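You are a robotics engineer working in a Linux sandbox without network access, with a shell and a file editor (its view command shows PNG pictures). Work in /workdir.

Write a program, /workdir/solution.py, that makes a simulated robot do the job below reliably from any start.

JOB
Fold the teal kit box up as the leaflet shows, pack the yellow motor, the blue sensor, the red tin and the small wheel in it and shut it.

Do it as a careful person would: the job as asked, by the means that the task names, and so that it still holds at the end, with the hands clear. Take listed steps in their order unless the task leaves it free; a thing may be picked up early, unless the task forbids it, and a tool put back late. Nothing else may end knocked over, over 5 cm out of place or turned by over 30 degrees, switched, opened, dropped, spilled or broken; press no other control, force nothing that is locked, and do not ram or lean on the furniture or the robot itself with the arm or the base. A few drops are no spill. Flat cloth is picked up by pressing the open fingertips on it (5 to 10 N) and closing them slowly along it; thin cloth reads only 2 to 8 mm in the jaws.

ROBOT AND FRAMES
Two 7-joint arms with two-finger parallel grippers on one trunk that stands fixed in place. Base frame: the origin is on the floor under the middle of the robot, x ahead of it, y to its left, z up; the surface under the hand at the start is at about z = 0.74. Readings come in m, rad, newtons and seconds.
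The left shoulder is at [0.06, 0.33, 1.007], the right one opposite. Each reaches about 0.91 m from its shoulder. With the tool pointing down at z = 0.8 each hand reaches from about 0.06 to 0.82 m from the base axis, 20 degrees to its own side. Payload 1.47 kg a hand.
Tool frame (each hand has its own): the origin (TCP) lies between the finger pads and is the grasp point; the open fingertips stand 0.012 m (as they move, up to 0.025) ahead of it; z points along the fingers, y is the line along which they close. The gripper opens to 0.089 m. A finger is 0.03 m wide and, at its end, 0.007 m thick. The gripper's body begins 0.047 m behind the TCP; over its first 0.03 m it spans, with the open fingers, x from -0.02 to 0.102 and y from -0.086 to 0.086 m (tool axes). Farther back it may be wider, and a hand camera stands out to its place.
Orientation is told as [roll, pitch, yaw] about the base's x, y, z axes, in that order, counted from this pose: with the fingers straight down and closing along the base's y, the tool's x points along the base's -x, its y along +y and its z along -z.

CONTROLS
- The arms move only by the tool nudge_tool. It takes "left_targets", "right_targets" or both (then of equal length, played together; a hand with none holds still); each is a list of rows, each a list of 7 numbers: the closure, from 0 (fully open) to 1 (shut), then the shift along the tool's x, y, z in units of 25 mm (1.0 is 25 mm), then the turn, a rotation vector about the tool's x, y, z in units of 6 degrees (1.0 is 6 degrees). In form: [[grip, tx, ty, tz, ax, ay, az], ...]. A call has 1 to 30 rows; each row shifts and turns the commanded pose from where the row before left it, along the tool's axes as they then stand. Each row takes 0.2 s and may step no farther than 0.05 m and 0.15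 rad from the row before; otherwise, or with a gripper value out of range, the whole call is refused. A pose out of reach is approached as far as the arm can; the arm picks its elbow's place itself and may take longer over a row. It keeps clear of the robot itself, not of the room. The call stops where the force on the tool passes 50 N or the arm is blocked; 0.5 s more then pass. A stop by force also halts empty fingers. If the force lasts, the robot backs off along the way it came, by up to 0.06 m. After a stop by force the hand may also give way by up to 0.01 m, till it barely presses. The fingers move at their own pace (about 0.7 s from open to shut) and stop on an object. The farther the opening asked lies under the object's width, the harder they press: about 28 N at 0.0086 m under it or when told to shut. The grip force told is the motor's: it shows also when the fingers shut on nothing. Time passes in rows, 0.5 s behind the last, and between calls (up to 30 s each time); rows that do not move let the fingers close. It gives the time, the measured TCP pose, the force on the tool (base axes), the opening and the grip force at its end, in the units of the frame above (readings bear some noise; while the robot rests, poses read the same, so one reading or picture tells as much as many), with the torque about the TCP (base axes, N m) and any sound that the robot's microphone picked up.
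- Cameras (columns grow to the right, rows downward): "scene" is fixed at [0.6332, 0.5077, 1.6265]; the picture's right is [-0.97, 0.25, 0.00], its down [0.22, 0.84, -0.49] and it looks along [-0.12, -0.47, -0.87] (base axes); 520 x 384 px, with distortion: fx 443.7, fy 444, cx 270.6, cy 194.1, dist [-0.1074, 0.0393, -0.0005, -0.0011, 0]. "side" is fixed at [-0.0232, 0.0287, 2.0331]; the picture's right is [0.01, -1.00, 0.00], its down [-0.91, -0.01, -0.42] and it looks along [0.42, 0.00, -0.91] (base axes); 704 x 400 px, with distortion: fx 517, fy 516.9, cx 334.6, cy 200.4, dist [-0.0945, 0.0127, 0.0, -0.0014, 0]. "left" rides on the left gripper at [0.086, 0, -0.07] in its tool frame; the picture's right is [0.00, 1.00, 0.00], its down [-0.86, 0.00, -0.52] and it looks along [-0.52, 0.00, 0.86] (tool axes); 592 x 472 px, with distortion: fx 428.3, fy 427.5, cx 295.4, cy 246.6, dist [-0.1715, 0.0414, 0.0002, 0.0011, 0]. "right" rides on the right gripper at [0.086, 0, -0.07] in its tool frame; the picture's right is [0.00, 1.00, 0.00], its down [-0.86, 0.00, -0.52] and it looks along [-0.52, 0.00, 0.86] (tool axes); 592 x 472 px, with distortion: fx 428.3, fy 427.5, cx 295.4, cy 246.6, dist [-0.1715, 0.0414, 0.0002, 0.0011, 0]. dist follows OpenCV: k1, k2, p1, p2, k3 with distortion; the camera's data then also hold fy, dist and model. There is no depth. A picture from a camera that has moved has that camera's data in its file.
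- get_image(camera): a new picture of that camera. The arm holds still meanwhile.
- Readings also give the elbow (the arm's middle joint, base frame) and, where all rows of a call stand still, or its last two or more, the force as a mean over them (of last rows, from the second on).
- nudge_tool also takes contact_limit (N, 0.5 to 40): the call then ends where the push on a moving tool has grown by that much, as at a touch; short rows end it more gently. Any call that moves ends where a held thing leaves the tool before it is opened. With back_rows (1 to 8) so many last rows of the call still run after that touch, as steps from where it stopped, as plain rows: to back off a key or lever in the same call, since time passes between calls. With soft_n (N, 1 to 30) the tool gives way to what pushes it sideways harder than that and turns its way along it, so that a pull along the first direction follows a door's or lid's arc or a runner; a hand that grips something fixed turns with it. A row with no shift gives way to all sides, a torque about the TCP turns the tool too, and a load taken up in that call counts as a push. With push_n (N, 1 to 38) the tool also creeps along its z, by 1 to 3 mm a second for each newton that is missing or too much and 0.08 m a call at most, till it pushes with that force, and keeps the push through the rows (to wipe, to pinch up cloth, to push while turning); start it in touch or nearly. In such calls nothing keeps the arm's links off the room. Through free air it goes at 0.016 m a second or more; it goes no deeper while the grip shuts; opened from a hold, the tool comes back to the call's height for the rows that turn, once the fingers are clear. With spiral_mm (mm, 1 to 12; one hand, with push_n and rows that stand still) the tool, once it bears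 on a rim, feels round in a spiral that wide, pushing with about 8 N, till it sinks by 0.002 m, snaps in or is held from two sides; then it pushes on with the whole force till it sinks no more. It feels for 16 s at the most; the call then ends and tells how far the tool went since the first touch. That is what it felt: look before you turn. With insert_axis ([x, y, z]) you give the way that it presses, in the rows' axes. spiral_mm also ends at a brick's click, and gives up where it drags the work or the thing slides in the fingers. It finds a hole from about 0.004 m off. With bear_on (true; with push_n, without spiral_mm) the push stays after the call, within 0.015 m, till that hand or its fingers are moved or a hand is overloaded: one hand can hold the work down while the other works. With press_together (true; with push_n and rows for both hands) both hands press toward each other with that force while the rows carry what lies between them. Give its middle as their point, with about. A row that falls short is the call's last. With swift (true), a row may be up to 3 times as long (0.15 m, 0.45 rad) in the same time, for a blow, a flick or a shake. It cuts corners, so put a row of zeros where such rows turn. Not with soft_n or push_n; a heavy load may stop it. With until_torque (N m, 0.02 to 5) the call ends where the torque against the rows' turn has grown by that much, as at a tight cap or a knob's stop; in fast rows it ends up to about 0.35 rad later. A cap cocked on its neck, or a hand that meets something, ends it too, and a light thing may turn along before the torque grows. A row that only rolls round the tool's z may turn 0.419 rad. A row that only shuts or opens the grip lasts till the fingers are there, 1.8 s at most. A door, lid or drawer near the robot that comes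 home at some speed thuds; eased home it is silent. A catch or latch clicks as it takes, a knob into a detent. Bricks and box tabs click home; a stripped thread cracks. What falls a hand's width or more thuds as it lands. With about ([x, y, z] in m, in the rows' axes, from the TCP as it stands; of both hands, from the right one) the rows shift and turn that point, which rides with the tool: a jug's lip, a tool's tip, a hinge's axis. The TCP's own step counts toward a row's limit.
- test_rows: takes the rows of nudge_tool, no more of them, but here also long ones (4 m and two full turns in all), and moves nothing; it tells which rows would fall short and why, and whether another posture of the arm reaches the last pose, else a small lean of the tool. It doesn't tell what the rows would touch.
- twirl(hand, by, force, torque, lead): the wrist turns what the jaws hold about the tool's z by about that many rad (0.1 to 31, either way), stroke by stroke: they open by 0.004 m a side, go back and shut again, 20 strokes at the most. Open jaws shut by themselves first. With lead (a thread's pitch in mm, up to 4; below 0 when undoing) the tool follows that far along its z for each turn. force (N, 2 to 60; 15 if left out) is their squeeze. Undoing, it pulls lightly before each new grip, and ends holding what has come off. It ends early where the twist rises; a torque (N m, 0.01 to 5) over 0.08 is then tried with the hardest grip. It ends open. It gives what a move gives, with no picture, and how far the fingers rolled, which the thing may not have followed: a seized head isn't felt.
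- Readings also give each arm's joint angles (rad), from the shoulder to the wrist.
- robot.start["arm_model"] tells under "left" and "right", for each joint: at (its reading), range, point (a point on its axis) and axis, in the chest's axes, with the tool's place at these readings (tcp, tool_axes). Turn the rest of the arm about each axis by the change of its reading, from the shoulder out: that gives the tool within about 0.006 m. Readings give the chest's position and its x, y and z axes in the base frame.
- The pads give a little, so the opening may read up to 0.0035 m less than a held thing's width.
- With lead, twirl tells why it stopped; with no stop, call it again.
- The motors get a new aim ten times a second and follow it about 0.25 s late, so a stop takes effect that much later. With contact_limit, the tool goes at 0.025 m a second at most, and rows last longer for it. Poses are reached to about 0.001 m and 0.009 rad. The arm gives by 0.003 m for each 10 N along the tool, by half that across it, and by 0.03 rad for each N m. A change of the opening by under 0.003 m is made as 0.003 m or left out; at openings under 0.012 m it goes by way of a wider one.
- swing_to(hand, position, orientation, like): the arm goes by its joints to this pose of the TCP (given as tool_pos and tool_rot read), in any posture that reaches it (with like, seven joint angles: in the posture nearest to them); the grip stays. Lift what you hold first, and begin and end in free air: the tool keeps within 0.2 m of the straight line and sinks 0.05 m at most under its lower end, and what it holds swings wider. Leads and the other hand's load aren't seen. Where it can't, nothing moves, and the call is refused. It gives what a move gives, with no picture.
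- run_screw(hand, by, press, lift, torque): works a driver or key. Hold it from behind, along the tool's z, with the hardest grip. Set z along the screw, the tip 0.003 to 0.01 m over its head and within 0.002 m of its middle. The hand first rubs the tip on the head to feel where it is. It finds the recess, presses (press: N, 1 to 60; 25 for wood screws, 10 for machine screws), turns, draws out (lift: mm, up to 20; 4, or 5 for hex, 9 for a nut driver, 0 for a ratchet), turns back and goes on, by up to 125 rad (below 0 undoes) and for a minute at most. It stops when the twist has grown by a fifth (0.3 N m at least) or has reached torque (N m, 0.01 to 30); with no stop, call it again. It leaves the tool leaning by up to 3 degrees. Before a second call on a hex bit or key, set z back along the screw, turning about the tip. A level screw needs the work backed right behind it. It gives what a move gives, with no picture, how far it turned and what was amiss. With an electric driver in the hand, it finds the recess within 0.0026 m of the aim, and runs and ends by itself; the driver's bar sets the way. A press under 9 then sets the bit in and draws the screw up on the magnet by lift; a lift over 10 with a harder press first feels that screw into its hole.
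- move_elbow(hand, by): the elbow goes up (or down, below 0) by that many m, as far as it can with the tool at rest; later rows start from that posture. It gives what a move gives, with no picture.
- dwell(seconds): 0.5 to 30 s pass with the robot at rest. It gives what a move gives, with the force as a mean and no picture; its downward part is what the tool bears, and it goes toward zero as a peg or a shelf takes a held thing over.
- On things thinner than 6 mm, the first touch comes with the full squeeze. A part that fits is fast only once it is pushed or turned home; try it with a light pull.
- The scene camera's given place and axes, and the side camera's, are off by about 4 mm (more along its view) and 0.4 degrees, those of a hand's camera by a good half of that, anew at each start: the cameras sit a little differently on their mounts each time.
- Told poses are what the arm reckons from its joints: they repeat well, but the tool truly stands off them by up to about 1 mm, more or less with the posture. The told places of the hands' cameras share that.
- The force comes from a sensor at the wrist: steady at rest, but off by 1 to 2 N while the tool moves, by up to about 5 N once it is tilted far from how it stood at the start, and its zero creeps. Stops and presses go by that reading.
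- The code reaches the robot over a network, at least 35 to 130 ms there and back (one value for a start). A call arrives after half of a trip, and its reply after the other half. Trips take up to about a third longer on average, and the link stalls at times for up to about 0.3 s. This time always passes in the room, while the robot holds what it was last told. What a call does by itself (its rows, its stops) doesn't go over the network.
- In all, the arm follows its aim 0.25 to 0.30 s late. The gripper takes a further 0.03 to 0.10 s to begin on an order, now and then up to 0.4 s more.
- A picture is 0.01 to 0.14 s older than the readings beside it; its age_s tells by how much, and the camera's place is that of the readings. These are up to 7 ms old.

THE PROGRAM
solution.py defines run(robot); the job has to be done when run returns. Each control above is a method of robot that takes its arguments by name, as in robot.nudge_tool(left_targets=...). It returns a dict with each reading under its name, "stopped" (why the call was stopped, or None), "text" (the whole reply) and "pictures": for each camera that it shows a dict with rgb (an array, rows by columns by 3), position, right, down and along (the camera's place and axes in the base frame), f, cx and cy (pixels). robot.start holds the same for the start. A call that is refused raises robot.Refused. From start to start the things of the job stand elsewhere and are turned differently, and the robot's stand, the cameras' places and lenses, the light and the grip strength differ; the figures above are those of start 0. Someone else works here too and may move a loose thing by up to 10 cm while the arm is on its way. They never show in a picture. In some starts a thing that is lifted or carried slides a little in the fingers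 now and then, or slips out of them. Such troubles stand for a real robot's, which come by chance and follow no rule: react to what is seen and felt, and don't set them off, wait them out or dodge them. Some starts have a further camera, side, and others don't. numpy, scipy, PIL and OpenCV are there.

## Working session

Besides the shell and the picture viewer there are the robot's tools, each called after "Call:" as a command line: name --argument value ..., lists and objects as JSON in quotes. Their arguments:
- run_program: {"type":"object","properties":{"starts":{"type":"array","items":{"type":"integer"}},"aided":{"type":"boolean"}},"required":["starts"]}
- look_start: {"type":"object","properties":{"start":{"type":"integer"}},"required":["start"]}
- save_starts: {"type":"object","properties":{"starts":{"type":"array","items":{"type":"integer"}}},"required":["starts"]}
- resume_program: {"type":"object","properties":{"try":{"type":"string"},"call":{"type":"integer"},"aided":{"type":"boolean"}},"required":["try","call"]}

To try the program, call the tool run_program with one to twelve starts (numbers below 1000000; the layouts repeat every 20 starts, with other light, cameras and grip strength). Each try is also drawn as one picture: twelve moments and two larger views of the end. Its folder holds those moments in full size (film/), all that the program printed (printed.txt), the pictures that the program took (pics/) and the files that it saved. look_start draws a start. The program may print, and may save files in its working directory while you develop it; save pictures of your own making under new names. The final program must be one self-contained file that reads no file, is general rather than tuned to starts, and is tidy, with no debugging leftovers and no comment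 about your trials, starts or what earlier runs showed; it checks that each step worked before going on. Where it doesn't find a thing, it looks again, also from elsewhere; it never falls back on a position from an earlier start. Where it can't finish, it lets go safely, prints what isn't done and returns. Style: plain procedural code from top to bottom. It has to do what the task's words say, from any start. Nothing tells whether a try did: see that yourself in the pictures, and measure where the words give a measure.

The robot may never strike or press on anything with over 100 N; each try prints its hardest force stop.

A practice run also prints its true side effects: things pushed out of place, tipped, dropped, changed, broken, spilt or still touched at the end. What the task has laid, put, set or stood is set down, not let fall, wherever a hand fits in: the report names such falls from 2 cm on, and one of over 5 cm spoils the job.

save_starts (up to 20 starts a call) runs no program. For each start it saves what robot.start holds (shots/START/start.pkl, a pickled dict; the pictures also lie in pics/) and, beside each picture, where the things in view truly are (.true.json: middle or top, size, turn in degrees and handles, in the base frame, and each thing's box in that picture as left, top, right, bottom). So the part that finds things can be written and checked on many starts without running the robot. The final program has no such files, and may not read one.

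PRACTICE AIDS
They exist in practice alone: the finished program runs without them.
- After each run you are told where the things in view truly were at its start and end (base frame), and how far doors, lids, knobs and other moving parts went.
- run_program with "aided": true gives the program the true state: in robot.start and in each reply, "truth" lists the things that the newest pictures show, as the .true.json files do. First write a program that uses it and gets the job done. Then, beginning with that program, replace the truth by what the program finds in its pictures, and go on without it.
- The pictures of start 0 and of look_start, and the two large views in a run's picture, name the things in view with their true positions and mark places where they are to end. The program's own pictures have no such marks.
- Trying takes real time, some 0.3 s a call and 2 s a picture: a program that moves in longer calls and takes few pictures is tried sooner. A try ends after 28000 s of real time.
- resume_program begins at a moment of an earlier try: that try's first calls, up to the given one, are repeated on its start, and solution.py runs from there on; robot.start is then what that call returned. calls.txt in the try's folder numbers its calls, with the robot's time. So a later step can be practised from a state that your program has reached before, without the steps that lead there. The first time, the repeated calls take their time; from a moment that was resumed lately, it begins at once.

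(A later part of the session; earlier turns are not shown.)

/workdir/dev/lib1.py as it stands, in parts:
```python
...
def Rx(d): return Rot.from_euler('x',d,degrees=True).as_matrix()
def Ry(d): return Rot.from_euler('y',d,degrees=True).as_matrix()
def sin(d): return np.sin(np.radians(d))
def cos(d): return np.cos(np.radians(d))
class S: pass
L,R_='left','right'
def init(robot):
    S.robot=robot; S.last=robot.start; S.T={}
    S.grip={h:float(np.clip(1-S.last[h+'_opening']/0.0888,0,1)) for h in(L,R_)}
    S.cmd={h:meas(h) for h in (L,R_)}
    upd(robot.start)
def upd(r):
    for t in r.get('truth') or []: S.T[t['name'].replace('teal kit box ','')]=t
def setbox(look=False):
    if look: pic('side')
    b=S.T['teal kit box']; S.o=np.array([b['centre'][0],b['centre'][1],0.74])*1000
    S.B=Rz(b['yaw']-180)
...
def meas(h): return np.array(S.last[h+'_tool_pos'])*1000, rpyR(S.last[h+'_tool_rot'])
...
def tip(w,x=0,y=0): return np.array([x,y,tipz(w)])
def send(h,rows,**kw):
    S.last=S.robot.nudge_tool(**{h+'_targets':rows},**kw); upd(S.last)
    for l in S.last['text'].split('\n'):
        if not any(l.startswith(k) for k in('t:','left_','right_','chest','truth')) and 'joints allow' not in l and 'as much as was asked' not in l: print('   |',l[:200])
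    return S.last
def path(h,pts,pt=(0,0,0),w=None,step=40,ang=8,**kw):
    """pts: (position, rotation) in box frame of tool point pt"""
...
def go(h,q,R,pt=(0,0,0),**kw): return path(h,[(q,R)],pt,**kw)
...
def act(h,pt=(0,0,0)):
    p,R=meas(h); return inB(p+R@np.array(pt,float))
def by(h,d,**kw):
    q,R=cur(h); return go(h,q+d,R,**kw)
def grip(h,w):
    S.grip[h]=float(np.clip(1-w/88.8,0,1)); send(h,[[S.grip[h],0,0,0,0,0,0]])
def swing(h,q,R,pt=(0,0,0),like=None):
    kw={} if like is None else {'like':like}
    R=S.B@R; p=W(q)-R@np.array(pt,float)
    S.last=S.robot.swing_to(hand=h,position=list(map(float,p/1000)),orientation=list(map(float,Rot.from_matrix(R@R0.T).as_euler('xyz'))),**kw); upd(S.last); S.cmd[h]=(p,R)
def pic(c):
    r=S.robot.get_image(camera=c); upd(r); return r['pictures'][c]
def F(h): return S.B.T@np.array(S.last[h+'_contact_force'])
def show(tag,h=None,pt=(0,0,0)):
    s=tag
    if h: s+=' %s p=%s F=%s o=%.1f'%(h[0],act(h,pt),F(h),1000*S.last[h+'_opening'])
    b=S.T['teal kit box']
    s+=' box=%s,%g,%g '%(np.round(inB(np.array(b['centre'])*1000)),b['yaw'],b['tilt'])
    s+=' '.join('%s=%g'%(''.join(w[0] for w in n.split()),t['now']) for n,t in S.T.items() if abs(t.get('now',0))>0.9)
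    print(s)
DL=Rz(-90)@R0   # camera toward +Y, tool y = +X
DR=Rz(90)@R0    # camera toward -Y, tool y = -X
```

```bash
cd /workdir
cat dev/lib1.py > solution.py; cat >> solution.py <<'E'
def run(robot):
    init(robot); setbox()
    go(L,[-150,200,150],DL)
    Rr=Rx(10)@DR; pr=tip(0,x=15)
    swing(R_,[55,-20,120],Rr,pr)
    go(R_,[55,-20,12],Rr,pr,w=0)
    go(R_,[55,-20,-2],Rr,pr,step=2,contact_limit=3)
    send(R_,[[1,0,0,0,0,0,0]]*6,push_n=25,bear_on=True,insert_axis=list(Rr.T@[0,0,-1])); show('hold',R_,pr); print(S.last['right_moment'],S.last['right_tool_rot'])
    w=40
    Rl=Ry(-6)@DL; pl=tip(w,y=-w/2)
    path(L,[([-153,-5,100],Rl),([-153,-5,10],Rl)],pl,w=w)
    pic('side')
    go(L,[-153,-5,-5],Rl,pl,step=2,contact_limit=2); show('table',L,pl)
    z=act(L,pl)[2]-0.3
    go(L,[-149,-5,z],Rl,pl,step=2)
    ax=list(Rl.T@[1,0,0])
    send(L,[[S.grip[L],0,0,0,0,0,0]]*6,push_n=6,insert_axis=ax); show('push',L,pl); show(' ',R_,pr)
    S.cmd[L]=meas(L)
    x,_,z=act(L,pl); r=53
    def arc(a): return [x+r-r*cos(a),-5,z+r*sin(a)]
    for aa in ((2,4,7,10,15),(20,25,30),(35,40,45,50)):
        path(L,[(arc(a),Rl) for a in aa],pl,push_n=5,insert_axis=list(Rl.T@[cos(aa[0]),0,-sin(aa[0])])); show('a%d'%aa[-1],L,pl); show(' ',R_,pr)
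    pic('left')
E
```

```text
(no output)
```

Call:
run_program --starts '[0]' --aided true

```text
start 0: the program ran to its end; ended at 26 s after 14 calls; force stops 0; side effects: kit box is still touched; picture: runs/008_start0/film.png
truly, at the start (base frame, m): teal kit box middle [0.513, -0.012, 0.741], turned 161.0 degrees; yellow motor middle [0.362, 0.253, 0.749], turned -110.0 degrees; teal kit box inside top [0.512, -0.014, 0.743], turned 161.0 degrees; blue sensor middle [0.461, 0.3, 0.749], turned -99.0 degrees; red tin middle [0.535, 0.246, 0.749], turned -95.0 degrees; small wheel middle [0.648, 0.285, 0.749], turned -108.0 degrees; teal kit box back wall middle [0.477, -0.114, 0.741], turned to -0.0 degrees (shut 90.0, open 0.0); teal kit box right back ear middle [0.363, -0.073, 0.741], turned to 0.0 degrees (shut 90.0, open 0.0); teal kit box lid middle [0.443, -0.211, 0.741], turned to 0.0 degrees (shut 90.0, open 0.0); teal kit box right side middle [0.399, 0.028, 0.741], turned to 0.0 degrees (shut 90.0, open 0.0); teal kit box right lid wing middle [0.338, -0.178, 0.741], turned to 0.0 degrees (shut 90.0, open 0.0); teal kit box left back ear middle [0.591, -0.153, 0.741], turned to 0.0 degrees (shut 90.0, open 0.0); teal kit box left side middle [0.627, -0.052, 0.741], turned to 0.0 degrees (shut 90.0, open 0.0); teal kit box left lid wing middle [0.545, -0.251, 0.741], turned to 0.0 degrees (shut 90.0, open 0.0); teal kit box front wall middle [0.549, 0.09, 0.741], turned to -0.0 degrees (shut 90.0, open 0.0); teal kit box lid flap middle [0.41, -0.304, 0.741], turned to 0.0 degrees (shut 90.0, open 0.0)
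truly, at the end (base frame, m): teal kit box middle [0.516, -0.011, 0.741], turned 160.0 degrees; yellow motor middle [0.362, 0.253, 0.749], turned -110.0 degrees; teal kit box inside top [0.516, -0.012, 0.743], turned 160.0 degrees; blue sensor middle [0.461, 0.3, 0.749], turned -99.0 degrees; red tin middle [0.535, 0.246, 0.749], turned -95.0 degrees; small wheel middle [0.648, 0.285, 0.749], turned -108.0 degrees; teal kit box right side middle [0.402, 0.03, 0.742], turned to 0.4 degrees (shut 90.0, open 0.0); teal kit box left side middle [0.63, -0.051, 0.741], turned to 0.1 degrees (shut 90.0, open 0.0); teal kit box back wall middle [0.48, -0.113, 0.741], turned to 0.1 degrees (shut 90.0, open 0.0); teal kit box right back ear middle [0.367, -0.072, 0.742], turned to 0.0 degrees (shut 90.0, open 0.0); teal kit box left back ear middle [0.594, -0.152, 0.742], turned to 0.1 degrees (shut 90.0, open 0.0); teal kit box right front ear middle [0.439, 0.131, 0.742], turned to -0.0 degrees (shut 90.0, open 0.0); teal kit box front wall middle [0.552, 0.091, 0.742], turned to 0.0 degrees (shut 90.0, open 0.0); teal kit box left front ear middle [0.666, 0.05, 0.742], turned to -0.0 degrees (shut 90.0, open 0.0); teal kit box wall top middle [0.562, 0.119, 0.742], turned to 0.0 degrees (shut 90.0, open 0.0); teal kit box inner wall middle [0.572, 0.147, 0.742], turned to -0.0 degrees (shut 90.0, open 0.0)
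truly, parts that move: teal kit box back wall turns from 90 (shut) to 0 (open) degrees: -0 at the start, -0 to 0.1 on the way, 0.1 at the end; teal kit box right back ear turns from 90 (shut) to 0 (open) degrees: 0 at the start, 0 to 0 on the way, 0 at the end; teal kit box lid turns from 90 (shut) to 0 (open) degrees: 0 at the start, 0 to 0 on the way, 0 at the end; teal kit box right side turns from 90 (shut) to 0 (open) degrees: 0 at the start, 0 to 0.4 on the way, 0.4 at the end; teal kit box right lid wing turns from 90 (shut) to 0 (open) degrees: 0 at the start, 0 to 0 on the way, 0 at the end; teal kit box left back ear turns from 90 (shut) to 0 (open) degrees: 0 at the start, 0 to 0.1 on the way, 0.1 at the end; teal kit box left side turns from 90 (shut) to 0 (open) degrees: 0 at the start, 0 to 0.1 on the way, 0.1 at the end; teal kit box left lid wing turns from 90 (shut) to 0 (open) degrees: 0 at the start, 0 to 0 on the way, 0 at the end
hold r p=[ 56.5 -19.    2.1] F=[-7.3 -6.4 25.7] o=0.0 box=[1. 1. 1.],161,0 
[-0.38, 0.32, -0.06] [-0.002, -0.173, 1.236]
table l p=[-153.1   -4.8    0.8] F=[0.  0.  0.1] o=39.6 box=[2. 2. 1.],161,0 
push l p=[-144.6   -5.6    0.5] F=[-5.7 -0.3  4.7] o=40.8 box=[2. 2. 1.],161,0 
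  r p=[ 57.2 -18.6   2.2] F=[-6.3 -5.6 25.1] o=0.0 box=[2. 2. 1.],161,0 
a15 l p=[-140.1   -5.2   14. ] F=[-0.1 -0.1 -0.2] o=39.6 box=[3. 2. 1.],160,0 
  r p=[ 58.2 -17.8   2.3] F=[-5.  -4.4 24.5] o=0.0 box=[3. 2. 1.],160,0 
a30 l p=[-130.5   -4.4   25.2] F=[-0.4 -0.1  0. ] o=39.6 box=[3. 2. 1.],160,0 
  r p=[ 58.2 -17.8   2.3] F=[-4.8 -4.1 24.2] o=0.0 box=[3. 2. 1.],160,0 
a50 l p=[-114.7   -4.6   36.7] F=[-0.   0.1  0. ] o=39.6 box=[3. 2. 1.],160,0 
  r p=[ 58.3 -17.8   2.3] F=[-4.9 -4.2 24.5] o=0.0 box=[3. 2. 1.],160,0
```

```bash
cd /workdir; cat >> dev/lib1.py <<'E'
def press(h,N,pt):
    sh=np.array([60,330 if h==L else -330,0]); d=sh-meas(h)[0]; d[2]=0; d/=np.linalg.norm(d)
    R=S.cmd[h][1]; ax=d*0.25+[0,0,-1]
    send(h,[[S.grip[h],0,0,0,0,0,0]]*6,push_n=N,bear_on=True,insert_axis=list(R.T@ax/np.linalg.norm(ax))); show('hold',h,pt)
E
cat dev/lib1.py > solution.py; cat >> solution.py <<'E'
def run(robot):
    init(robot); setbox()
    go(L,[-150,200,150],DL)
    Rr=Rx(10)@DR; pr=tip(0,x=15)
    swing(R_,[55,-20,120],Rr,pr)
    go(R_,[55,-20,12],Rr,pr,w=0)
    go(R_,[55,-20,-2],Rr,pr,step=2,contact_limit=3)
    press(R_,30,pr)
    w=40
    Rl=Ry(-4)@DL; pl=tip(w,y=-w/2)
    path(L,[([-153,-15,100],Rl),([-153,-15,10],Rl)],pl,w=w)
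    pic('side')
    go(L,[-153,-15,-5],Rl,pl,step=2,contact_limit=2); show('table',L,pl)
    z=act(L,pl)[2]-0.3
    for x in (-148,-146,-145,-144,-143,-142,-141,-140):
        go(L,[x,-15,z],Rl,pl,step=2); show('x%d'%x,L,pl)
        if F(L)[0]<-8: break
    pic('left')
    for i in range(12):
        by(L,[0.2,0,0.6]); show('u',L,pl)
E
```

```text
(no output)
```

Call:
run_program --starts '[0]' --aided true

```text
start 0: the program ran to its end; ended at 34 s after 27 calls; force stops 0; side effects: kit box is still touched; kit box right side is still touched; picture: runs/009_start0/film.png
truly, at the start (base frame, m): teal kit box middle [0.513, -0.012, 0.741], turned 161.0 degrees; yellow motor middle [0.362, 0.253, 0.749], turned -110.0 degrees; teal kit box inside top [0.512, -0.014, 0.743], turned 161.0 degrees; blue sensor middle [0.461, 0.3, 0.749], turned -99.0 degrees; red tin middle [0.535, 0.246, 0.749], turned -95.0 degrees; small wheel middle [0.648, 0.285, 0.749], turned -108.0 degrees; teal kit box back wall middle [0.477, -0.114, 0.741], turned to -0.0 degrees (shut 90.0, open 0.0); teal kit box right back ear middle [0.363, -0.073, 0.741], turned to 0.0 degrees (shut 90.0, open 0.0); teal kit box lid middle [0.443, -0.211, 0.741], turned to 0.0 degrees (shut 90.0, open 0.0); teal kit box right side middle [0.399, 0.028, 0.741], turned to 0.0 degrees (shut 90.0, open 0.0); teal kit box right lid wing middle [0.338, -0.178, 0.741], turned to 0.0 degrees (shut 90.0, open 0.0); teal kit box left back ear middle [0.591, -0.153, 0.741], turned to 0.0 degrees (shut 90.0, open 0.0); teal kit box left side middle [0.627, -0.052, 0.741], turned to 0.0 degrees (shut 90.0, open 0.0); teal kit box left lid wing middle [0.545, -0.251, 0.741],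 turned to 0.0 degrees (shut 90.0, open 0.0); teal kit box front wall middle [0.549, 0.09, 0.741], turned to -0.0 degrees (shut 90.0, open 0.0); teal kit box lid flap middle [0.41, -0.304, 0.741], turned to 0.0 degrees (shut 90.0, open 0.0)
truly, at the end (base frame, m): teal kit box middle [0.514, -0.012, 0.741], turned 161.0 degrees; yellow motor middle [0.362, 0.253, 0.749], turned -110.0 degrees; teal kit box inside top [0.514, -0.014, 0.743], turned 161.0 degrees; blue sensor middle [0.461, 0.3, 0.749], turned -99.0 degrees; red tin middle [0.535, 0.246, 0.749], turned -95.0 degrees; small wheel middle [0.648, 0.285, 0.749], turned -108.0 degrees; teal kit box right side middle [0.401, 0.028, 0.744], turned to 4.4 degrees (shut 90.0, open 0.0); teal kit box left side middle [0.628, -0.052, 0.741], turned to 0.1 degrees (shut 90.0, open 0.0); teal kit box right back ear middle [0.365, -0.074, 0.744], turned to 0.1 degrees (shut 90.0, open 0.0); teal kit box back wall middle [0.478, -0.114, 0.741], turned to 0.1 degrees (shut 90.0, open 0.0); teal kit box left back ear middle [0.592, -0.153, 0.742], turned to 0.1 degrees (shut 90.0, open 0.0); teal kit box right front ear middle [0.436, 0.129, 0.744], turned to -0.0 degrees (shut 90.0, open 0.0); teal kit box front wall middle [0.55, 0.09, 0.742], turned to 0.0 degrees (shut 90.0, open 0.0); teal kit box left front ear middle [0.664, 0.049, 0.742], turned to 0.0 degrees (shut 90.0, open 0.0); teal kit box wall top middle [0.56, 0.118, 0.742], turned to -0.0 degrees (shut 90.0, open 0.0); teal kit box inner wall middle [0.57, 0.146, 0.742], turned to -0.0 degrees (shut 90.0, open 0.0)
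truly, parts that move: teal kit box back wall turns from 90 (shut) to 0 (open) degrees: -0 at the start, -0 to 0.1 on the way, 0.1 at the end; teal kit box right back ear turns from 90 (shut) to 0 (open) degrees: 0 at the start, 0 to 0.1 on the way, 0.1 at the end; teal kit box lid turns from 90 (shut) to 0 (open) degrees: 0 at the start, 0 to 0 on the way, 0 at the end; teal kit box right side turns from 90 (shut) to 0 (open) degrees: 0 at the start, 0 to 4.4 on the way, 4.4 at the end; teal kit box right lid wing turns from 90 (shut) to 0 (open) degrees: 0 at the start, 0 to 0 on the way, 0 at the end; teal kit box left back ear turns from 90 (shut) to 0 (open) degrees: 0 at the start, 0 to 0.1 on the way, 0.1 at the end; teal kit box left side turns from 90 (shut) to 0 (open) degrees: 0 at the start, 0 to 0.1 on the way, 0.1 at the end; teal kit box left lid wing turns from 90 (shut) to 0 (open) degrees: 0 at the start, 0 to 0 on the way, 0 at the end
hold r p=[ 55.2 -20.2   2.2] F=[-6.4 -4.2 33.9] o=0.0 box=[0. 0. 1.],161,0 
table l p=[-152.6  -14.5    0.6] F=[0.  0.  0.2] o=39.6 box=[0. 0. 1.],161,0 
x-148 l p=[-148.2  -14.8    0.5] F=[-2.1  0.1  2.7] o=40.0 box=[0. 0. 1.],161,0 
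x-146 l p=[-146.5  -14.9    0.4] F=[-4.2  0.2  3.4] o=40.4 box=[0. 0. 1.],161,0 
x-145 l p=[-146.4  -14.8    0.4] F=[-4.2  0.   3.3] o=40.4 box=[0. 0. 1.],161,0 
x-144 l p=[-146.2  -14.9    0.4] F=[-5.4  0.1  2.2] o=40.8 box=[0. 0. 1.],161,0 
x-143 l p=[-146.3  -14.8    0.4] F=[-7.7  0.3  3.3] o=40.8 box=[0. 0. 1.],161,0 
x-142 l p=[-146.   -14.9    0.3] F=[-9.5  0.4  4.3] o=41.3 box=[0. 0. 1.],161,0 
u l p=[-145.8  -14.8    0.3] F=[-9.4  0.5  4.2] o=41.3 box=[0. 0. 1.],161,0 
u l p=[-145.8  -14.8    0.4] F=[-9.1  0.3  2.2] o=41.3 box=[1. 0. 1.],161,0 
u l p=[-145.4  -14.7    0.4] F=[-8.9  0.   2. ] o=41.3 box=[1. 0. 1.],161,0 
u l p=[-145.3  -14.7    0.6] F=[-7.9 -0.2 -0.1] o=41.3 box=[1. 0. 1.],161,0 
   | stopped in row 1 (left hand): the held thing left the tool; the commanded pose is now the measured one
u l p=[-145.7  -14.8    1.2] F=[-2.5 -0.1  0.2] o=40.4 box=[1. 0. 1.],161,0 
u l p=[-145.6  -14.8    1.2] F=[-3.   0.  -0.4] o=40.0 box=[1. 0. 1.],161,0 
u l p=[-145.6  -14.6    2.3] F=[-2.5 -0.3 -1.1] o=40.0 box=[1. 0. 1.],161,0 rs=2
u l p=[-145.4  -14.6    3. ] F=[-3.7 -0.3 -0.8] o=40.4 box=[1. 0. 1.],161,0 rs=2.6
u l p=[-145.4  -14.6    3.5] F=[-3.7 -0.4 -0.8] o=40.4 box=[1. 0. 1.],161,0 rs=3.2
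u l p=[-145.2  -14.7    3.5] F=[-3.8 -0.4 -0.9] o=40.4 box=[1. 0. 1.],161,0 rs=3.3
u l p=[-145.2  -14.7    4. ] F=[-4.1 -0.4 -1. ] o=40.4 box=[1. 0. 1.],161,0 rs=3.8
u l p=[-145.2  -14.7    4.6] F=[-4.2 -0.2 -1.1] o=40.4 box=[1. 0. 1.],161,0 rs=4.4
```

```bash
cd /workdir
cat dev/lib1.py > solution.py; cat >> solution.py <<'E'
def run(robot):
    init(robot); setbox()
    go(L,[-150,200,150],DL)
    Rr=Rx(15)@DR; pr=tip(0,x=15)
    swing(R_,[55,-30,120],Rr,pr)
    go(R_,[55,-30,12],Rr,pr,w=0)
    go(R_,[55,-30,-2],Rr,pr,step=2,contact_limit=3)
    press(R_,30,pr)
    w=40; Y=0
    Rl=Ry(-4)@DL; pl=tip(w,y=-w/2)
    path(L,[([-153,Y,100],Rl),([-153,Y,10],Rl)],pl,w=w)
    pic('side')
    go(L,[-153,Y,-5],Rl,pl,step=2,contact_limit=2)
    z=act(L,pl)[2]-0.3
    go(L,[-143.5,Y,z],Rl,pl,step=2); show('x',L,pl)
    r=49.5
    arc=lambda a,r=r:[-94-r*cos(a),Y,z+r*sin(a)]
    path(L,[(arc(a),Rl) for a in (2,4,6,8,10)],pl,step=2); show('10',L,pl)
    path(L,[(arc(a),Rl) for a in (14,18,22,26,30)],pl,step=4); show('30',L,pl)
    path(L,[(arc(a),Rl) for a in (35,40,45,50)],pl,step=4); show('50',L,pl)
    pic('side')
    by(L,[-15,0,0],step=5); show('rel',L,pl)
    # closed fingers pushing with their back
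    by(L,[-25,0,40]); 
    R2=Ry(-22)@DL; p2=tip(0,y=7)
    go(L,[-150,Y,60],R2,p2,w=0); go(L,[-150,Y,25],R2,p2)
    for x in (-115,-105,-95,-85,-75):
        go(L,[x,Y,25],R2,p2,step=5); show('p%d'%x,L,p2)
        by(L,[-30,0,0],step=10); show('  rel')
    pic('side')
    robot.dwell(seconds=10); upd(robot.dwell(seconds=1)); show('wait')
E
```

```text
(no output)
```

Call:
run_program --starts '[0]' --aided true

```text
start 0: the program ran to its end; ended at 60 s after 30 calls; force stops 0; side effects: kit box is still touched; picture: runs/010_start0/film.png
truly, at the start (base frame, m): teal kit box middle [0.513, -0.012, 0.741], turned 161.0 degrees; yellow motor middle [0.362, 0.253, 0.749], turned -110.0 degrees; teal kit box inside top [0.512, -0.014, 0.743], turned 161.0 degrees; blue sensor middle [0.461, 0.3, 0.749], turned -99.0 degrees; red tin middle [0.535, 0.246, 0.749], turned -95.0 degrees; small wheel middle [0.648, 0.285, 0.749], turned -108.0 degrees; teal kit box back wall middle [0.477, -0.114, 0.741], turned to -0.0 degrees (shut 90.0, open 0.0); teal kit box right back ear middle [0.363, -0.073, 0.741], turned to 0.0 degrees (shut 90.0, open 0.0); teal kit box lid middle [0.443, -0.211, 0.741], turned to 0.0 degrees (shut 90.0, open 0.0); teal kit box right side middle [0.399, 0.028, 0.741], turned to 0.0 degrees (shut 90.0, open 0.0); teal kit box right lid wing middle [0.338, -0.178, 0.741], turned to 0.0 degrees (shut 90.0, open 0.0); teal kit box left back ear middle [0.591, -0.153, 0.741], turned to 0.0 degrees (shut 90.0, open 0.0); teal kit box left side middle [0.627, -0.052, 0.741], turned to 0.0 degrees (shut 90.0, open 0.0); teal kit box left lid wing middle [0.545, -0.251, 0.741], turned to 0.0 degrees (shut 90.0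, open 0.0); teal kit box front wall middle [0.549, 0.09, 0.741], turned to -0.0 degrees (shut 90.0, open 0.0); teal kit box lid flap middle [0.41, -0.304, 0.741], turned to 0.0 degrees (shut 90.0, open 0.0)
truly, at the end (base frame, m): teal kit box middle [0.514, -0.012, 0.741], turned 161.0 degrees; yellow motor middle [0.362, 0.253, 0.749], turned -110.0 degrees; teal kit box inside top [0.513, -0.013, 0.743], turned 161.0 degrees; blue sensor middle [0.461, 0.3, 0.749], turned -99.0 degrees; red tin middle [0.535, 0.246, 0.749], turned -95.0 degrees; small wheel middle [0.648, 0.285, 0.749], turned -108.0 degrees; teal kit box right side middle [0.4, 0.028, 0.742], turned to 0.2 degrees (shut 90.0, open 0.0); teal kit box left side middle [0.628, -0.052, 0.742], turned to 0.1 degrees (shut 90.0, open 0.0); teal kit box back wall middle [0.478, -0.114, 0.741], turned to 0.1 degrees (shut 90.0, open 0.0); teal kit box left back ear middle [0.592, -0.153, 0.742], turned to 0.1 degrees (shut 90.0, open 0.0); teal kit box right back ear middle [0.364, -0.073, 0.742], turned to 0.1 degrees (shut 90.0, open 0.0); teal kit box right front ear middle [0.436, 0.13, 0.742], turned to -0.0 degrees (shut 90.0, open 0.0); teal kit box front wall middle [0.55, 0.09, 0.742], turned to -0.0 degrees (shut 90.0, open 0.0); teal kit box left front ear middle [0.663, 0.05, 0.742], turned to -0.0 degrees (shut 90.0, open 0.0); teal kit box wall top middle [0.56, 0.119, 0.742], turned to -0.0 degrees (shut 90.0, open 0.0); teal kit box inner wall middle [0.57, 0.146, 0.742], turned to -0.0 degrees (shut 90.0, open 0.0)
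truly, parts that move: teal kit box back wall turns from 90 (shut) to 0 (open) degrees: -0 at the start, -0 to 0.1 on the way, 0.1 at the end; teal kit box right back ear turns from 90 (shut) to 0 (open) degrees: 0 at the start, 0 to 0.1 on the way, 0.1 at the end; teal kit box lid turns from 90 (shut) to 0 (open) degrees: 0 at the start, 0 to 0 on the way, 0 at the end; teal kit box right side turns from 90 (shut) to 0 (open) degrees: 0 at the start, 0 to 3.5 on the way, 0.2 at the end; teal kit box right lid wing turns from 90 (shut) to 0 (open) degrees: 0 at the start, 0 to 0 on the way, 0 at the end; teal kit box left back ear turns from 90 (shut) to 0 (open) degrees: 0 at the start, 0 to 0.1 on the way, 0.1 at the end; teal kit box left side turns from 90 (shut) to 0 (open) degrees: 0 at the start, 0 to 0.1 on the way, 0.1 at the end; teal kit box left lid wing turns from 90 (shut) to 0 (open) degrees: 0 at the start, 0 to 0 on the way, 0 at the end
hold r p=[ 55.4 -30.    2.1] F=[-6.5 -5.2 33.1] o=0.0 box=[0. 0. 1.],161,0 
x l p=[-146.1    0.1    0.4] F=[-7.2  0.8  5.1] o=41.3 box=[0. 0. 1.],161,0 
   | stopped in row 4 (left hand): the held thing left the tool; the commanded pose is now the measured one
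10 l p=[-146.1    0.3    3.7] F=[-2.3 -0.3 -0.5] o=40.4 box=[0. 0. 1.],161,0 rs=3.5
30 l p=[-136.4    0.3   25.6] F=[-0.2  0.   0. ] o=40.0 box=[0. 0. 1.],161,0 
50 l p=[-125.3   -0.2   38.5] F=[-0.3  0.1  0.1] o=40.0 box=[0. 0. 1.],161,0 
rel l p=[-140.5    0.6   38.3] F=[-0.1 -0.   0.1] o=40.0 box=[0. 0. 1.],161,0 
p-115 l p=[-114.6    0.5   24.4] F=[-0.3 -0.4  0.5] o=0.0 box=[1. 0. 1.],161,0 
  rel box=[1. 0. 1.],161,0 
p-105 l p=[-105.     0.1   24. ] F=[-0.3 -0.1  0.1] o=0.0 box=[1. 0. 1.],161,0 
  rel box=[1. 0. 1.],161,0 
p-95 l p=[-95.4   0.   23.3] F=[-0.8  0.1  0.3] o=0.0 box=[1. 0. 1.],161,0 
  rel box=[1. 0. 1.],161,0 
p-85 l p=[-84.9   0.   23.5] F=[-0.4 -0.4  0.9] o=0.0 box=[1. 0. 1.],161,0 
  rel box=[1. 0. 1.],161,0 
p-75 l p=[-74.5   0.5  23. ] F=[-0.4 -0.   0.2] o=0.0 box=[1. 0. 1.],161,0 
  rel box=[1. 0. 1.],161,0 
wait box=[1. 0. 1.],161,0
```

```bash
cd /workdir; python3 - <<'E'
s=open('solution.py').read()
s=s.replace("w=40; Y=0","w=88.8; Y=20").replace("Rr=Rx(15)","Rr=Rx(20)").replace("[55,-30,","[65,-30,")
s=s.replace("""    path(L,[(arc(a),Rl) for a in (2,4,6,8,10)],pl,step=2); show('10',L,pl)
    path(L,[(arc(a),Rl) for a in (14,18,22,26,30)],pl,step=4); show('30',L,pl)
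    path(L,[(arc(a),Rl) for a in (35,40,45,50)],pl,step=4); show('50',L,pl)
""","""    for a in (2,4,6,8,10,14,18,22,26,30,40,50):
        go(L,arc(a),Rl,pl,step=2); show(str(a),L,pl)
    if S.T['right side']['now']<20: return
""").replace("go(L,[-143.5,","go(L,[-143,").replace("r=49.5","r=49")
open('solution.py','w').write(s)
E
```

```text
(no output)
```

Call:
run_program --starts '[0]' --aided true

```text
start 0: the program ran to its end; ended at 32 s after 21 calls; force stops 0; side effects: kit box is still touched; picture: runs/011_start0/film.png
truly, at the start (base frame, m): teal kit box middle [0.513, -0.012, 0.741], turned 161.0 degrees; yellow motor middle [0.362, 0.253, 0.749], turned -110.0 degrees; teal kit box inside top [0.512, -0.014, 0.743], turned 161.0 degrees; blue sensor middle [0.461, 0.3, 0.749], turned -99.0 degrees; red tin middle [0.535, 0.246, 0.749], turned -95.0 degrees; small wheel middle [0.648, 0.285, 0.749], turned -108.0 degrees; teal kit box back wall middle [0.477, -0.114, 0.741], turned to -0.0 degrees (shut 90.0, open 0.0); teal kit box right back ear middle [0.363, -0.073, 0.741], turned to 0.0 degrees (shut 90.0, open 0.0); teal kit box lid middle [0.443, -0.211, 0.741], turned to 0.0 degrees (shut 90.0, open 0.0); teal kit box right side middle [0.399, 0.028, 0.741], turned to 0.0 degrees (shut 90.0, open 0.0); teal kit box right lid wing middle [0.338, -0.178, 0.741], turned to 0.0 degrees (shut 90.0, open 0.0); teal kit box left back ear middle [0.591, -0.153, 0.741], turned to 0.0 degrees (shut 90.0, open 0.0); teal kit box left side middle [0.627, -0.052, 0.741], turned to 0.0 degrees (shut 90.0, open 0.0); teal kit box left lid wing middle [0.545, -0.251, 0.741], turned to 0.0 degrees (shut 90.0, open 0.0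); teal kit box front wall middle [0.549, 0.09, 0.741], turned to -0.0 degrees (shut 90.0, open 0.0); teal kit box lid flap middle [0.41, -0.304, 0.741], turned to 0.0 degrees (shut 90.0, open 0.0)
truly, at the end (base frame, m): teal kit box middle [0.515, -0.012, 0.741], turned 161.0 degrees; yellow motor middle [0.362, 0.253, 0.749], turned -110.0 degrees; teal kit box inside top [0.514, -0.014, 0.743], turned 161.0 degrees; blue sensor middle [0.461, 0.3, 0.749], turned -99.0 degrees; red tin middle [0.535, 0.246, 0.749], turned -95.0 degrees; small wheel middle [0.648, 0.285, 0.749], turned -108.0 degrees; teal kit box right side middle [0.401, 0.028, 0.742], turned to 0.0 degrees (shut 90.0, open 0.0); teal kit box left side middle [0.628, -0.052, 0.741], turned to 0.1 degrees (shut 90.0, open 0.0); teal kit box left back ear middle [0.592, -0.154, 0.742], turned to 0.1 degrees (shut 90.0, open 0.0); teal kit box right front ear middle [0.437, 0.13, 0.742], turned to -0.0 degrees (shut 90.0, open 0.0); teal kit box back wall middle [0.479, -0.114, 0.741], turned to 0.1 degrees (shut 90.0, open 0.0); teal kit box front wall middle [0.551, 0.09, 0.742], turned to -0.0 degrees (shut 90.0, open 0.0); teal kit box right back ear middle [0.365, -0.073, 0.741], turned to 0.1 degrees (shut 90.0, open 0.0); teal kit box left front ear middle [0.664, 0.049, 0.742], turned to -0.0 degrees (shut 90.0, open 0.0); teal kit box wall top middle [0.561, 0.118, 0.742], turned to -0.0 degrees (shut 90.0, open 0.0); teal kit box inner wall middle [0.57, 0.146, 0.742], turned to -0.0 degrees (shut 90.0, open 0.0)
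truly, parts that move: teal kit box back wall turns from 90 (shut) to 0 (open) degrees: -0 at the start, -0 to 0.1 on the way, 0.1 at the end; teal kit box right back ear turns from 90 (shut) to 0 (open) degrees: 0 at the start, 0 to 0.1 on the way, 0.1 at the end; teal kit box lid turns from 90 (shut) to 0 (open) degrees: 0 at the start, -0.1 to 0 on the way, -0.1 at the end; teal kit box right side turns from 90 (shut) to 0 (open) degrees: 0 at the start, 0 to 9.2 on the way, 0 at the end; teal kit box right lid wing turns from 90 (shut) to 0 (open) degrees: 0 at the start, 0 to 0 on the way, 0 at the end; teal kit box left back ear turns from 90 (shut) to 0 (open) degrees: 0 at the start, 0 to 0.1 on the way, 0.1 at the end; teal kit box left side turns from 90 (shut) to 0 (open) degrees: 0 at the start, 0 to 0.1 on the way, 0.1 at the end; teal kit box left lid wing turns from 90 (shut) to 0 (open) degrees: 0 at the start, 0 to 0 on the way, 0 at the end
hold r p=[ 65.  -29.9   2.2] F=[-7.3 -3.9 33.3] o=0.0 box=[0. 0. 1.],161,0 
x l p=[-146.2   20.1    0.1] F=[-6.9  0.3  3.6] o=89.2 box=[0. 0. 1.],161,0 
2 l p=[-146.1   20.2    0.3] F=[-6.5  0.3  1.6] o=88.8 box=[0. 0. 1.],161,0 
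4 l p=[-145.6   20.4    1.9] F=[-5.5  0.1 -0.5] o=88.8 box=[1. 0. 1.],161,0 rs=1.6
6 l p=[-145.7   20.6    2.7] F=[-5.6  1.2 -0.9] o=88.8 box=[1. 0. 1.],161,0 rs=2.8
8 l p=[-145.4   20.5    4.2] F=[-5.7  1.1 -1.1] o=88.8 box=[1. 0. 1.],161,0 rs=4.2
10 l p=[-145.    20.3    6.6] F=[-5.2  1.1 -1.5] o=88.8 box=[1. 0. 1.],161,0 rs=6.8
14 l p=[-144.4   20.7    8.8] F=[-5.6  1.1 -1.9] o=88.8 box=[1. 0. 1.],161,0 rs=9.2
18 l p=[-140.    19.7   14.7] F=[-0.   0.3  0.2] o=88.8 box=[1. 0. 1.],161,0 
22 l p=[-138.8   20.1   17.8] F=[-0.3 -0.2  0.1] o=88.8 box=[1. 0. 1.],161,0 
26 l p=[-137.7   20.    21.1] F=[-0.4 -0.   0. ] o=88.8 box=[2. 1. 1.],161,0 
30 l p=[-136.1   20.    24.5] F=[-0.1 -0.3  0.1] o=88.8 box=[2. 1. 1.],161,0 
40 l p=[-130.9   20.2   31.2] F=[-0.3 -0.2 -0.1] o=88.8 box=[2. 1. 1.],161,0 
50 l p=[-124.4   19.6   36.7] F=[-0.1 -0.3  0.1] o=88.8 box=[2. 1. 1.],161,0
```

```bash
cd /workdir; sed -i 's/ax=d\*0.25+/ax=d*0.55+/' dev/lib1.py; python3 - <<'E'
s=open('solution.py').read()
s=s.replace("ax=d*0.25+","ax=d*0.55+").replace("Rl=Ry(-4)","Rl=Ry(-3)")
s=s.replace("go(L,[-143,","go(L,[-139,").replace("r=49","r=45").replace("z=act(L,pl)[2]-0.3","z=act(L,pl)[2]-0.3")
s=s.replace("(2,4,6,8,10,14,18,22,26,30,40,50)","(4,8,12,15,18,21,24,27,30,35,40,45,50)")
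open('solution.py','w').write(s)
E
```

```text
(no output)
```

Call:
run_program --starts '[0]' --aided true

```text
start 0: the program ran to its end; ended at 66 s after 40 calls; force stops 0; side effects: kit box is still touched; picture: runs/012_start0/film.png
truly, at the start (base frame, m): teal kit box middle [0.513, -0.012, 0.741], turned 161.0 degrees; yellow motor middle [0.362, 0.253, 0.749], turned -110.0 degrees; teal kit box inside top [0.512, -0.014, 0.743], turned 161.0 degrees; blue sensor middle [0.461, 0.3, 0.749], turned -99.0 degrees; red tin middle [0.535, 0.246, 0.749], turned -95.0 degrees; small wheel middle [0.648, 0.285, 0.749], turned -108.0 degrees; teal kit box back wall middle [0.477, -0.114, 0.741], turned to -0.0 degrees (shut 90.0, open 0.0); teal kit box right back ear middle [0.363, -0.073, 0.741], turned to 0.0 degrees (shut 90.0, open 0.0); teal kit box lid middle [0.443, -0.211, 0.741], turned to 0.0 degrees (shut 90.0, open 0.0); teal kit box right side middle [0.399, 0.028, 0.741], turned to 0.0 degrees (shut 90.0, open 0.0); teal kit box right lid wing middle [0.338, -0.178, 0.741], turned to 0.0 degrees (shut 90.0, open 0.0); teal kit box left back ear middle [0.591, -0.153, 0.741], turned to 0.0 degrees (shut 90.0, open 0.0); teal kit box left side middle [0.627, -0.052, 0.741], turned to 0.0 degrees (shut 90.0, open 0.0); teal kit box left lid wing middle [0.545, -0.251, 0.741], turned to 0.0 degrees (shut 90.0, open 0.0); teal kit box front wall middle [0.549, 0.09, 0.741], turned to -0.0 degrees (shut 90.0, open 0.0); teal kit box lid flap middle [0.41, -0.304, 0.741], turned to 0.0 degrees (shut 90.0, open 0.0)
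truly, at the end (base frame, m): teal kit box middle [0.514, -0.013, 0.741], turned 160.0 degrees; yellow motor middle [0.362, 0.253, 0.749], turned -110.0 degrees; teal kit box inside top [0.514, -0.015, 0.743], turned 160.0 degrees; blue sensor middle [0.461, 0.3, 0.749], turned -99.0 degrees; red tin middle [0.535, 0.246, 0.749], turned -95.0 degrees; small wheel middle [0.648, 0.285, 0.749], turned -108.0 degrees; teal kit box right side middle [0.402, 0.028, 0.749], turned to 16.1 degrees (shut 90.0, open 0.0); teal kit box left side middle [0.628, -0.055, 0.742], turned to 0.2 degrees (shut 90.0, open 0.0); teal kit box right front ear middle [0.439, 0.129, 0.749], turned to -0.0 degrees (shut 90.0, open 0.0); teal kit box left back ear middle [0.591, -0.156, 0.742], turned to 0.1 degrees (shut 90.0, open 0.0); teal kit box back wall middle [0.477, -0.115, 0.741], turned to 0.1 degrees (shut 90.0, open 0.0); teal kit box right back ear middle [0.365, -0.074, 0.749], turned to 0.1 degrees (shut 90.0, open 0.0); teal kit box left front ear middle [0.664, 0.046, 0.742], turned to 0.0 degrees (shut 90.0, open 0.0); teal kit box front wall middle [0.551, 0.088, 0.742], turned to -0.0 degrees (shut 90.0, open 0.0); teal kit box wall top middle [0.562, 0.116, 0.742], turned to -0.0 degrees (shut 90.0, open 0.0); teal kit box inner wall middle [0.572, 0.144, 0.742], turned to -0.0 degrees (shut 90.0, open 0.0)
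truly, parts that move: teal kit box back wall turns from 90 (shut) to 0 (open) degrees: -0 at the start, -0 to 0.1 on the way, 0.1 at the end; teal kit box right back ear turns from 90 (shut) to 0 (open) degrees: 0 at the start, 0 to 0.1 on the way, 0.1 at the end; teal kit box lid turns from 90 (shut) to 0 (open) degrees: 0 at the start, -0.1 to 0 on the way, -0.1 at the end; teal kit box right side turns from 90 (shut) to 0 (open) degrees: 0 at the start, 0 to 42.1 on the way, 16.1 at the end; teal kit box right lid wing turns from 90 (shut) to 0 (open) degrees: 0 at the start, 0 to 0 on the way, 0 at the end; teal kit box left back ear turns from 90 (shut) to 0 (open) degrees: 0 at the start, 0 to 0.1 on the way, 0.1 at the end; teal kit box left side turns from 90 (shut) to 0 (open) degrees: 0 at the start, 0 to 0.2 on the way, 0.2 at the end; teal kit box left lid wing turns from 90 (shut) to 0 (open) degrees: 0 at the start, 0 to 0 on the way, 0 at the end
hold r p=[ 64.8 -30.1   2.3] F=[ 2.1  4.6 30. ] o=0.0 box=[0. 0. 1.],161,0 
x l p=[-146.4   19.7    0.1] F=[-13.4  -0.1   6.5] o=89.2 box=[0. 0. 1.],161,0 
4 l p=[-146.3   19.9    1.2] F=[-11.7  -0.5   0.8] o=89.2 box=[0. 0. 1.],161,0 rs=1
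8 l p=[-145.6   20.1    3.4] F=[-11.   -0.5  -0.5] o=89.2 box=[0. 0. 1.],160,0 rs=3.5
12 l p=[-145.1   20.3    6.4] F=[-11.1   0.8  -0.6] o=89.2 box=[1. 0. 1.],160,0 rs=6.6
15 l p=[-144.7   20.6    8.7] F=[-11.    0.9  -1.1] o=89.2 box=[1. 0. 1.],160,0 rs=9.2
18 l p=[-144.    20.6   10.6] F=[-11.6   0.   -0.9] o=89.2 box=[1. 0. 1.],160,0 rs=11.3
21 l p=[-143.4   20.6   12.6] F=[-12.3   0.7  -0.9] o=89.2 box=[ 1. -1.  1.],160,0 rs=13.5
24 l p=[-142.4   20.7   15.6] F=[-11.8   0.6  -1. ] o=89.2 box=[ 1. -1.  1.],160,0 rs=16.9
27 l p=[-141.6   20.8   17.5] F=[-12.6   1.   -0.2] o=89.2 box=[ 1. -1.  1.],160,0 rs=18.8
30 l p=[-140.5   20.4   20. ] F=[-12.1   0.5   0.1] o=89.2 box=[ 1. -1.  1.],160,0 rs=22
35 l p=[-138.8   20.5   23.5] F=[-12.7   0.2   1.5] o=89.2 box=[ 1. -1.  1.],160,0 rs=26.4
40 l p=[-136.2   20.8   27.6] F=[-14.5   0.6   3.7] o=89.2 box=[ 2. -0.  1.],160,0 rs=31.3
45 l p=[-133.8   20.7   31.3] F=[-14.4   0.9   5.4] o=89.2 box=[ 2. -0.  1.],160,0 rs=36.2
50 l p=[-130.4   20.8   35.4] F=[-14.8   1.7   7.8] o=89.2 box=[ 2. -0.  1.],160,0 rs=41.9
rel l p=[-138.2   20.2   34.9] F=[ 0.1  0.1 -0.1] o=88.8 box=[ 2. -0.  1.],160,0 rs=16.1
p-115 l p=[-115.6   20.3   24.5] F=[-0.6  0.1  0.4] o=0.0 box=[ 2. -0.  1.],160,0 rs=16.1
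  rel box=[ 2. -0.  1.],160,0 rs=16.1
p-105 l p=[-105.3   20.5   23.7] F=[-0.4 -0.3  0.3] o=0.0 box=[ 2. -0.  1.],160,0 rs=16.1
  rel box=[ 2. -0.  1.],160,0 rs=16.1
p-95 l p=[-95.6  20.7  23.8] F=[-0.4 -0.1  0.2] o=0.0 box=[ 2. -0.  1.],160,0 rs=16.1
  rel box=[ 2. -0.  1.],160,0 rs=16.1
p-85 l p=[-85.8  20.2  22.9] F=[-0.   0.1  0.1] o=0.0 box=[ 2. -0.  1.],160,0 rs=16.1
  rel box=[ 2. -0.  1.],160,0 rs=16.1
p-75 l p=[-75.9  21.   22.9] F=[-0.3 -0.3  0.2] o=0.0 box=[ 2. -0.  1.],160,0 rs=16.1
  rel box=[ 2. -0.  1.],160,0 rs=16.1
wait box=[ 1. -1.  1.],160,0 rs=16.1
```

```bash
cd /workdir
sed -i 's/ax=d\*0.55+/ax=d*0.47+/' dev/lib1.py; sed -n 20,26p runs/012_start0/calls.txt;  cat dev/lib1.py > solution.py; cat >> solution.py <<'E'
def run(robot):
    init(robot); setbox(True)
    by(L,[-20,0,30])
    by(R_,[0,0,20]); 
    Rr=Rx(25)@DR; pr=tip(0,x=15)
    go(R_,[20,-50,12],Rr,pr,w=0)
    go(R_,[20,-50,-2],Rr,pr,step=2,contact_limit=3)
    press(R_,30,pr)
    Y=45; w=0
    Rl=Rx(-10)@Ry(-50)@DL; pl=tip(0,y=7)
    path(L,[([-165,Y,60],Rl),([-165,Y,15],Rl),([-140,Y,15],Rl)],pl,w=w)
    pic('side'); show('in',L,pl)
    r=45
    arc=lambda a,r=r:[-94-r*cos(a),Y,1.3+r*sin(a)]
    a0=18
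    for a1 in (60,90,110,125,135,145,155):
        path(L,[(arc(a),Rx(-10)@Ry(-50+max(0,a-40)*0.3)@DL) for a in np.arange(a0,a1+.1,(a1-a0)/8)],pl,step=8); show('%d'%a1,L,pl)
        a0=a1-50
        path(L,[(arc(a),Rx(-10)@Ry(-50+max(0,a-40)*0.3)@DL) for a in np.arange(a1,max(a0,18)-.1,-(a1-max(a0,18))/8)],pl,step=8); show('   rel')
        a0=max(a0,18)
    upd(robot.dwell(seconds=20)); show('wait'); pic('side')
E
```

```text
20 31.4 s nudge_tool
21 32.4 s nudge_tool
22 33.4 s nudge_tool
23 33.4 s get_image
24 34.6 s nudge_tool
25 35.6 s nudge_tool
26 36.7 s nudge_tool
```

Call:
resume_program --try "012_start0" --call 23 --aided true

```text
start 0: the program ran to its end; ended at 98 s after 24 calls; force stops 0; side effects: kit box is still touched; picture: runs/013_start0/film.png
truly, at the start (base frame, m): teal kit box middle [0.513, -0.012, 0.741], turned 161.0 degrees; yellow motor middle [0.362, 0.253, 0.749], turned -110.0 degrees; teal kit box inside top [0.512, -0.014, 0.743], turned 161.0 degrees; blue sensor middle [0.461, 0.3, 0.749], turned -99.0 degrees; red tin middle [0.535, 0.246, 0.749], turned -95.0 degrees; small wheel middle [0.648, 0.285, 0.749], turned -108.0 degrees; teal kit box back wall middle [0.477, -0.114, 0.741], turned to -0.0 degrees (shut 90.0, open 0.0); teal kit box right back ear middle [0.363, -0.073, 0.741], turned to 0.0 degrees (shut 90.0, open 0.0); teal kit box lid middle [0.443, -0.211, 0.741], turned to 0.0 degrees (shut 90.0, open 0.0); teal kit box right side middle [0.399, 0.028, 0.741], turned to 0.0 degrees (shut 90.0, open 0.0); teal kit box right lid wing middle [0.338, -0.178, 0.741], turned to 0.0 degrees (shut 90.0, open 0.0); teal kit box left back ear middle [0.591, -0.153, 0.741], turned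 to 0.0 degrees (shut 90.0, open 0.0); teal kit box left side middle [0.627, -0.052, 0.741], turned to 0.0 degrees (shut 90.0, open 0.0); teal kit box left lid wing middle [0.545, -0.251, 0.741], turned to 0.0 degrees (shut 90.0, open 0.0); teal kit box front wall middle [0.549, 0.09, 0.741], turned to -0.0 degrees (shut 90.0, open 0.0); teal kit box lid flap middle [0.41, -0.304, 0.741], turned to 0.0 degrees (shut 90.0, open 0.0)
truly, at the end (base frame, m): teal kit box middle [0.481, -0.018, 0.741], turned 160.0 degrees; yellow motor middle [0.362, 0.253, 0.749], turned -110.0 degrees; teal kit box inside top [0.48, -0.02, 0.743], turned 160.0 degrees; blue sensor middle [0.461, 0.3, 0.749], turned -99.0 degrees; red tin middle [0.535, 0.246, 0.749], turned -95.0 degrees; small wheel middle [0.648, 0.285, 0.749], turned -108.0 degrees; teal kit box right front ear middle [0.405, 0.124, 0.746], turned to -0.0 degrees (shut 90.0, open 0.0); teal kit box left side middle [0.594, -0.06, 0.742], turned to 0.2 degrees (shut 90.0, open 0.0); teal kit box back wall middle [0.444, -0.12, 0.741], turned to 0.1 degrees (shut 90.0, open 0.0); teal kit box right side middle [0.368, 0.023, 0.746], turned to 9.7 degrees (shut 90.0, open 0.0); teal kit box left back ear middle [0.557, -0.161, 0.742], turned to 0.3 degrees (shut 90.0, open 0.0); teal kit box front wall middle [0.518, 0.084, 0.742], turned to 0.1 degrees (shut 90.0, open 0.0); teal kit box wall top middle [0.529, 0.112, 0.742], turned to -0.0 degrees (shut 90.0, open 0.0); teal kit box inner wall middle [0.539, 0.139, 0.742], turned to -0.0 degrees (shut 90.0, open 0.0); teal kit box left front ear middle [0.631, 0.041, 0.742], turned to -0.0 degrees (shut 90.0, open 0.0); teal kit box lid middle [0.408, -0.217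, 0.742], turned to -0.1 degrees (shut 90.0, open 0.0)
truly, parts that move: teal kit box back wall turns from 90 (shut) to 0 (open) degrees: -0 at the start, -0 to 0.1 on the way, 0.1 at the end; teal kit box right back ear turns from 90 (shut) to 0 (open) degrees: 0 at the start, 0 to 0.1 on the way, 0.1 at the end; teal kit box lid turns from 90 (shut) to 0 (open) degrees: 0 at the start, -0.1 to 0 on the way, -0.1 at the end; teal kit box right side turns from 90 (shut) to 0 (open) degrees: 0 at the start, 0 to 42.2 on the way, 9.7 at the end; teal kit box right lid wing turns from 90 (shut) to 0 (open) degrees: 0 at the start, 0 to 0 on the way, 0 at the end; teal kit box left back ear turns from 90 (shut) to 0 (open) degrees: 0 at the start, 0 to 0.3 on the way, 0.3 at the end; teal kit box left side turns from 90 (shut) to 0 (open) degrees: 0 at the start, 0 to 0.2 on the way, 0.2 at the end; teal kit box left lid wing turns from 90 (shut) to 0 (open) degrees: 0 at the start, 0 to 0 on the way, 0 at the end
hold r p=[ 18.4 -55.    2.1] F=[-0.6 -0.1 33.3] o=0.0 box=[-30. -16.   1.],160,0 rs=15.7
in l p=[-133.5   43.7   15.4] F=[-2.5  0.6  4. ] o=0.0 box=[-30. -16.   1.],160,0 rs=2.3
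60 l p=[-109.8   43.7   39.2] F=[-0.6  0.3  0.8] o=0.0 box=[-30. -16.   1.],160,0 rs=9.5
   rel box=[-30. -16.   1.],160,0 rs=3.4
90 l p=[-86.3  44.5  46.5] F=[-0.2  0.   0.6] o=0.0 box=[-30. -16.   1.],160,0 rs=9.7
   rel box=[-30. -16.   1.],160,0 rs=9.7
110 l p=[-72.1  44.   43.9] F=[-0.4  0.1  0.4] o=0.0 box=[-30. -16.   1.],160,0 rs=9.7
   rel box=[-30. -16.   1.],160,0 rs=9.7
125 l p=[-63.2  44.6  41.1] F=[-0.3  0.4  0.3] o=0.0 box=[-30. -16.   1.],160,0 rs=9.7
   rel box=[-30. -16.   1.],160,0 rs=9.7
   | left hand out of reach, approached as far as the arm can: row 9 (row 9: joint 3 at its end (1 is at the shoulder); short by 0.006 m and 0.052 rad)
135 l p=[-62.1  45.8  38.5] F=[-0.1  0.2  0.3] o=0.0 box=[-30. -16.   1.],160,0 rs=9.7
   rel box=[-30. -16.   1.],160,0 rs=9.7
   | left hand out of reach, approached as far as the arm can: row 8 (row 8: joint 7 at its end (1 is at the shoulder); short by 0.003 m and 0.017 rad)
145 l p=[-64.2  45.7  38.2] F=[0.1 0.1 0.3] o=0.0 box=[-30. -16.   1.],160,0 rs=9.7
   rel box=[-30. -16.   1.],160,0 rs=9.7
   | left hand out of reach, approached as far as the arm can: row 9 (row 9: joint 3 at its end (1 is at the shoulder); short by 0.006 m and 0.052 rad)
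155 l p=[-61.2  46.4  36.5] F=[-0.2 -0.1  0.1] o=0.0 box=[-30. -16.   1.],160,0 rs=9.7
   rel box=[-30. -16.   1.],160,0 rs=9.7
wait box=[-30. -16.   1.],160,0 rs=9.7
```

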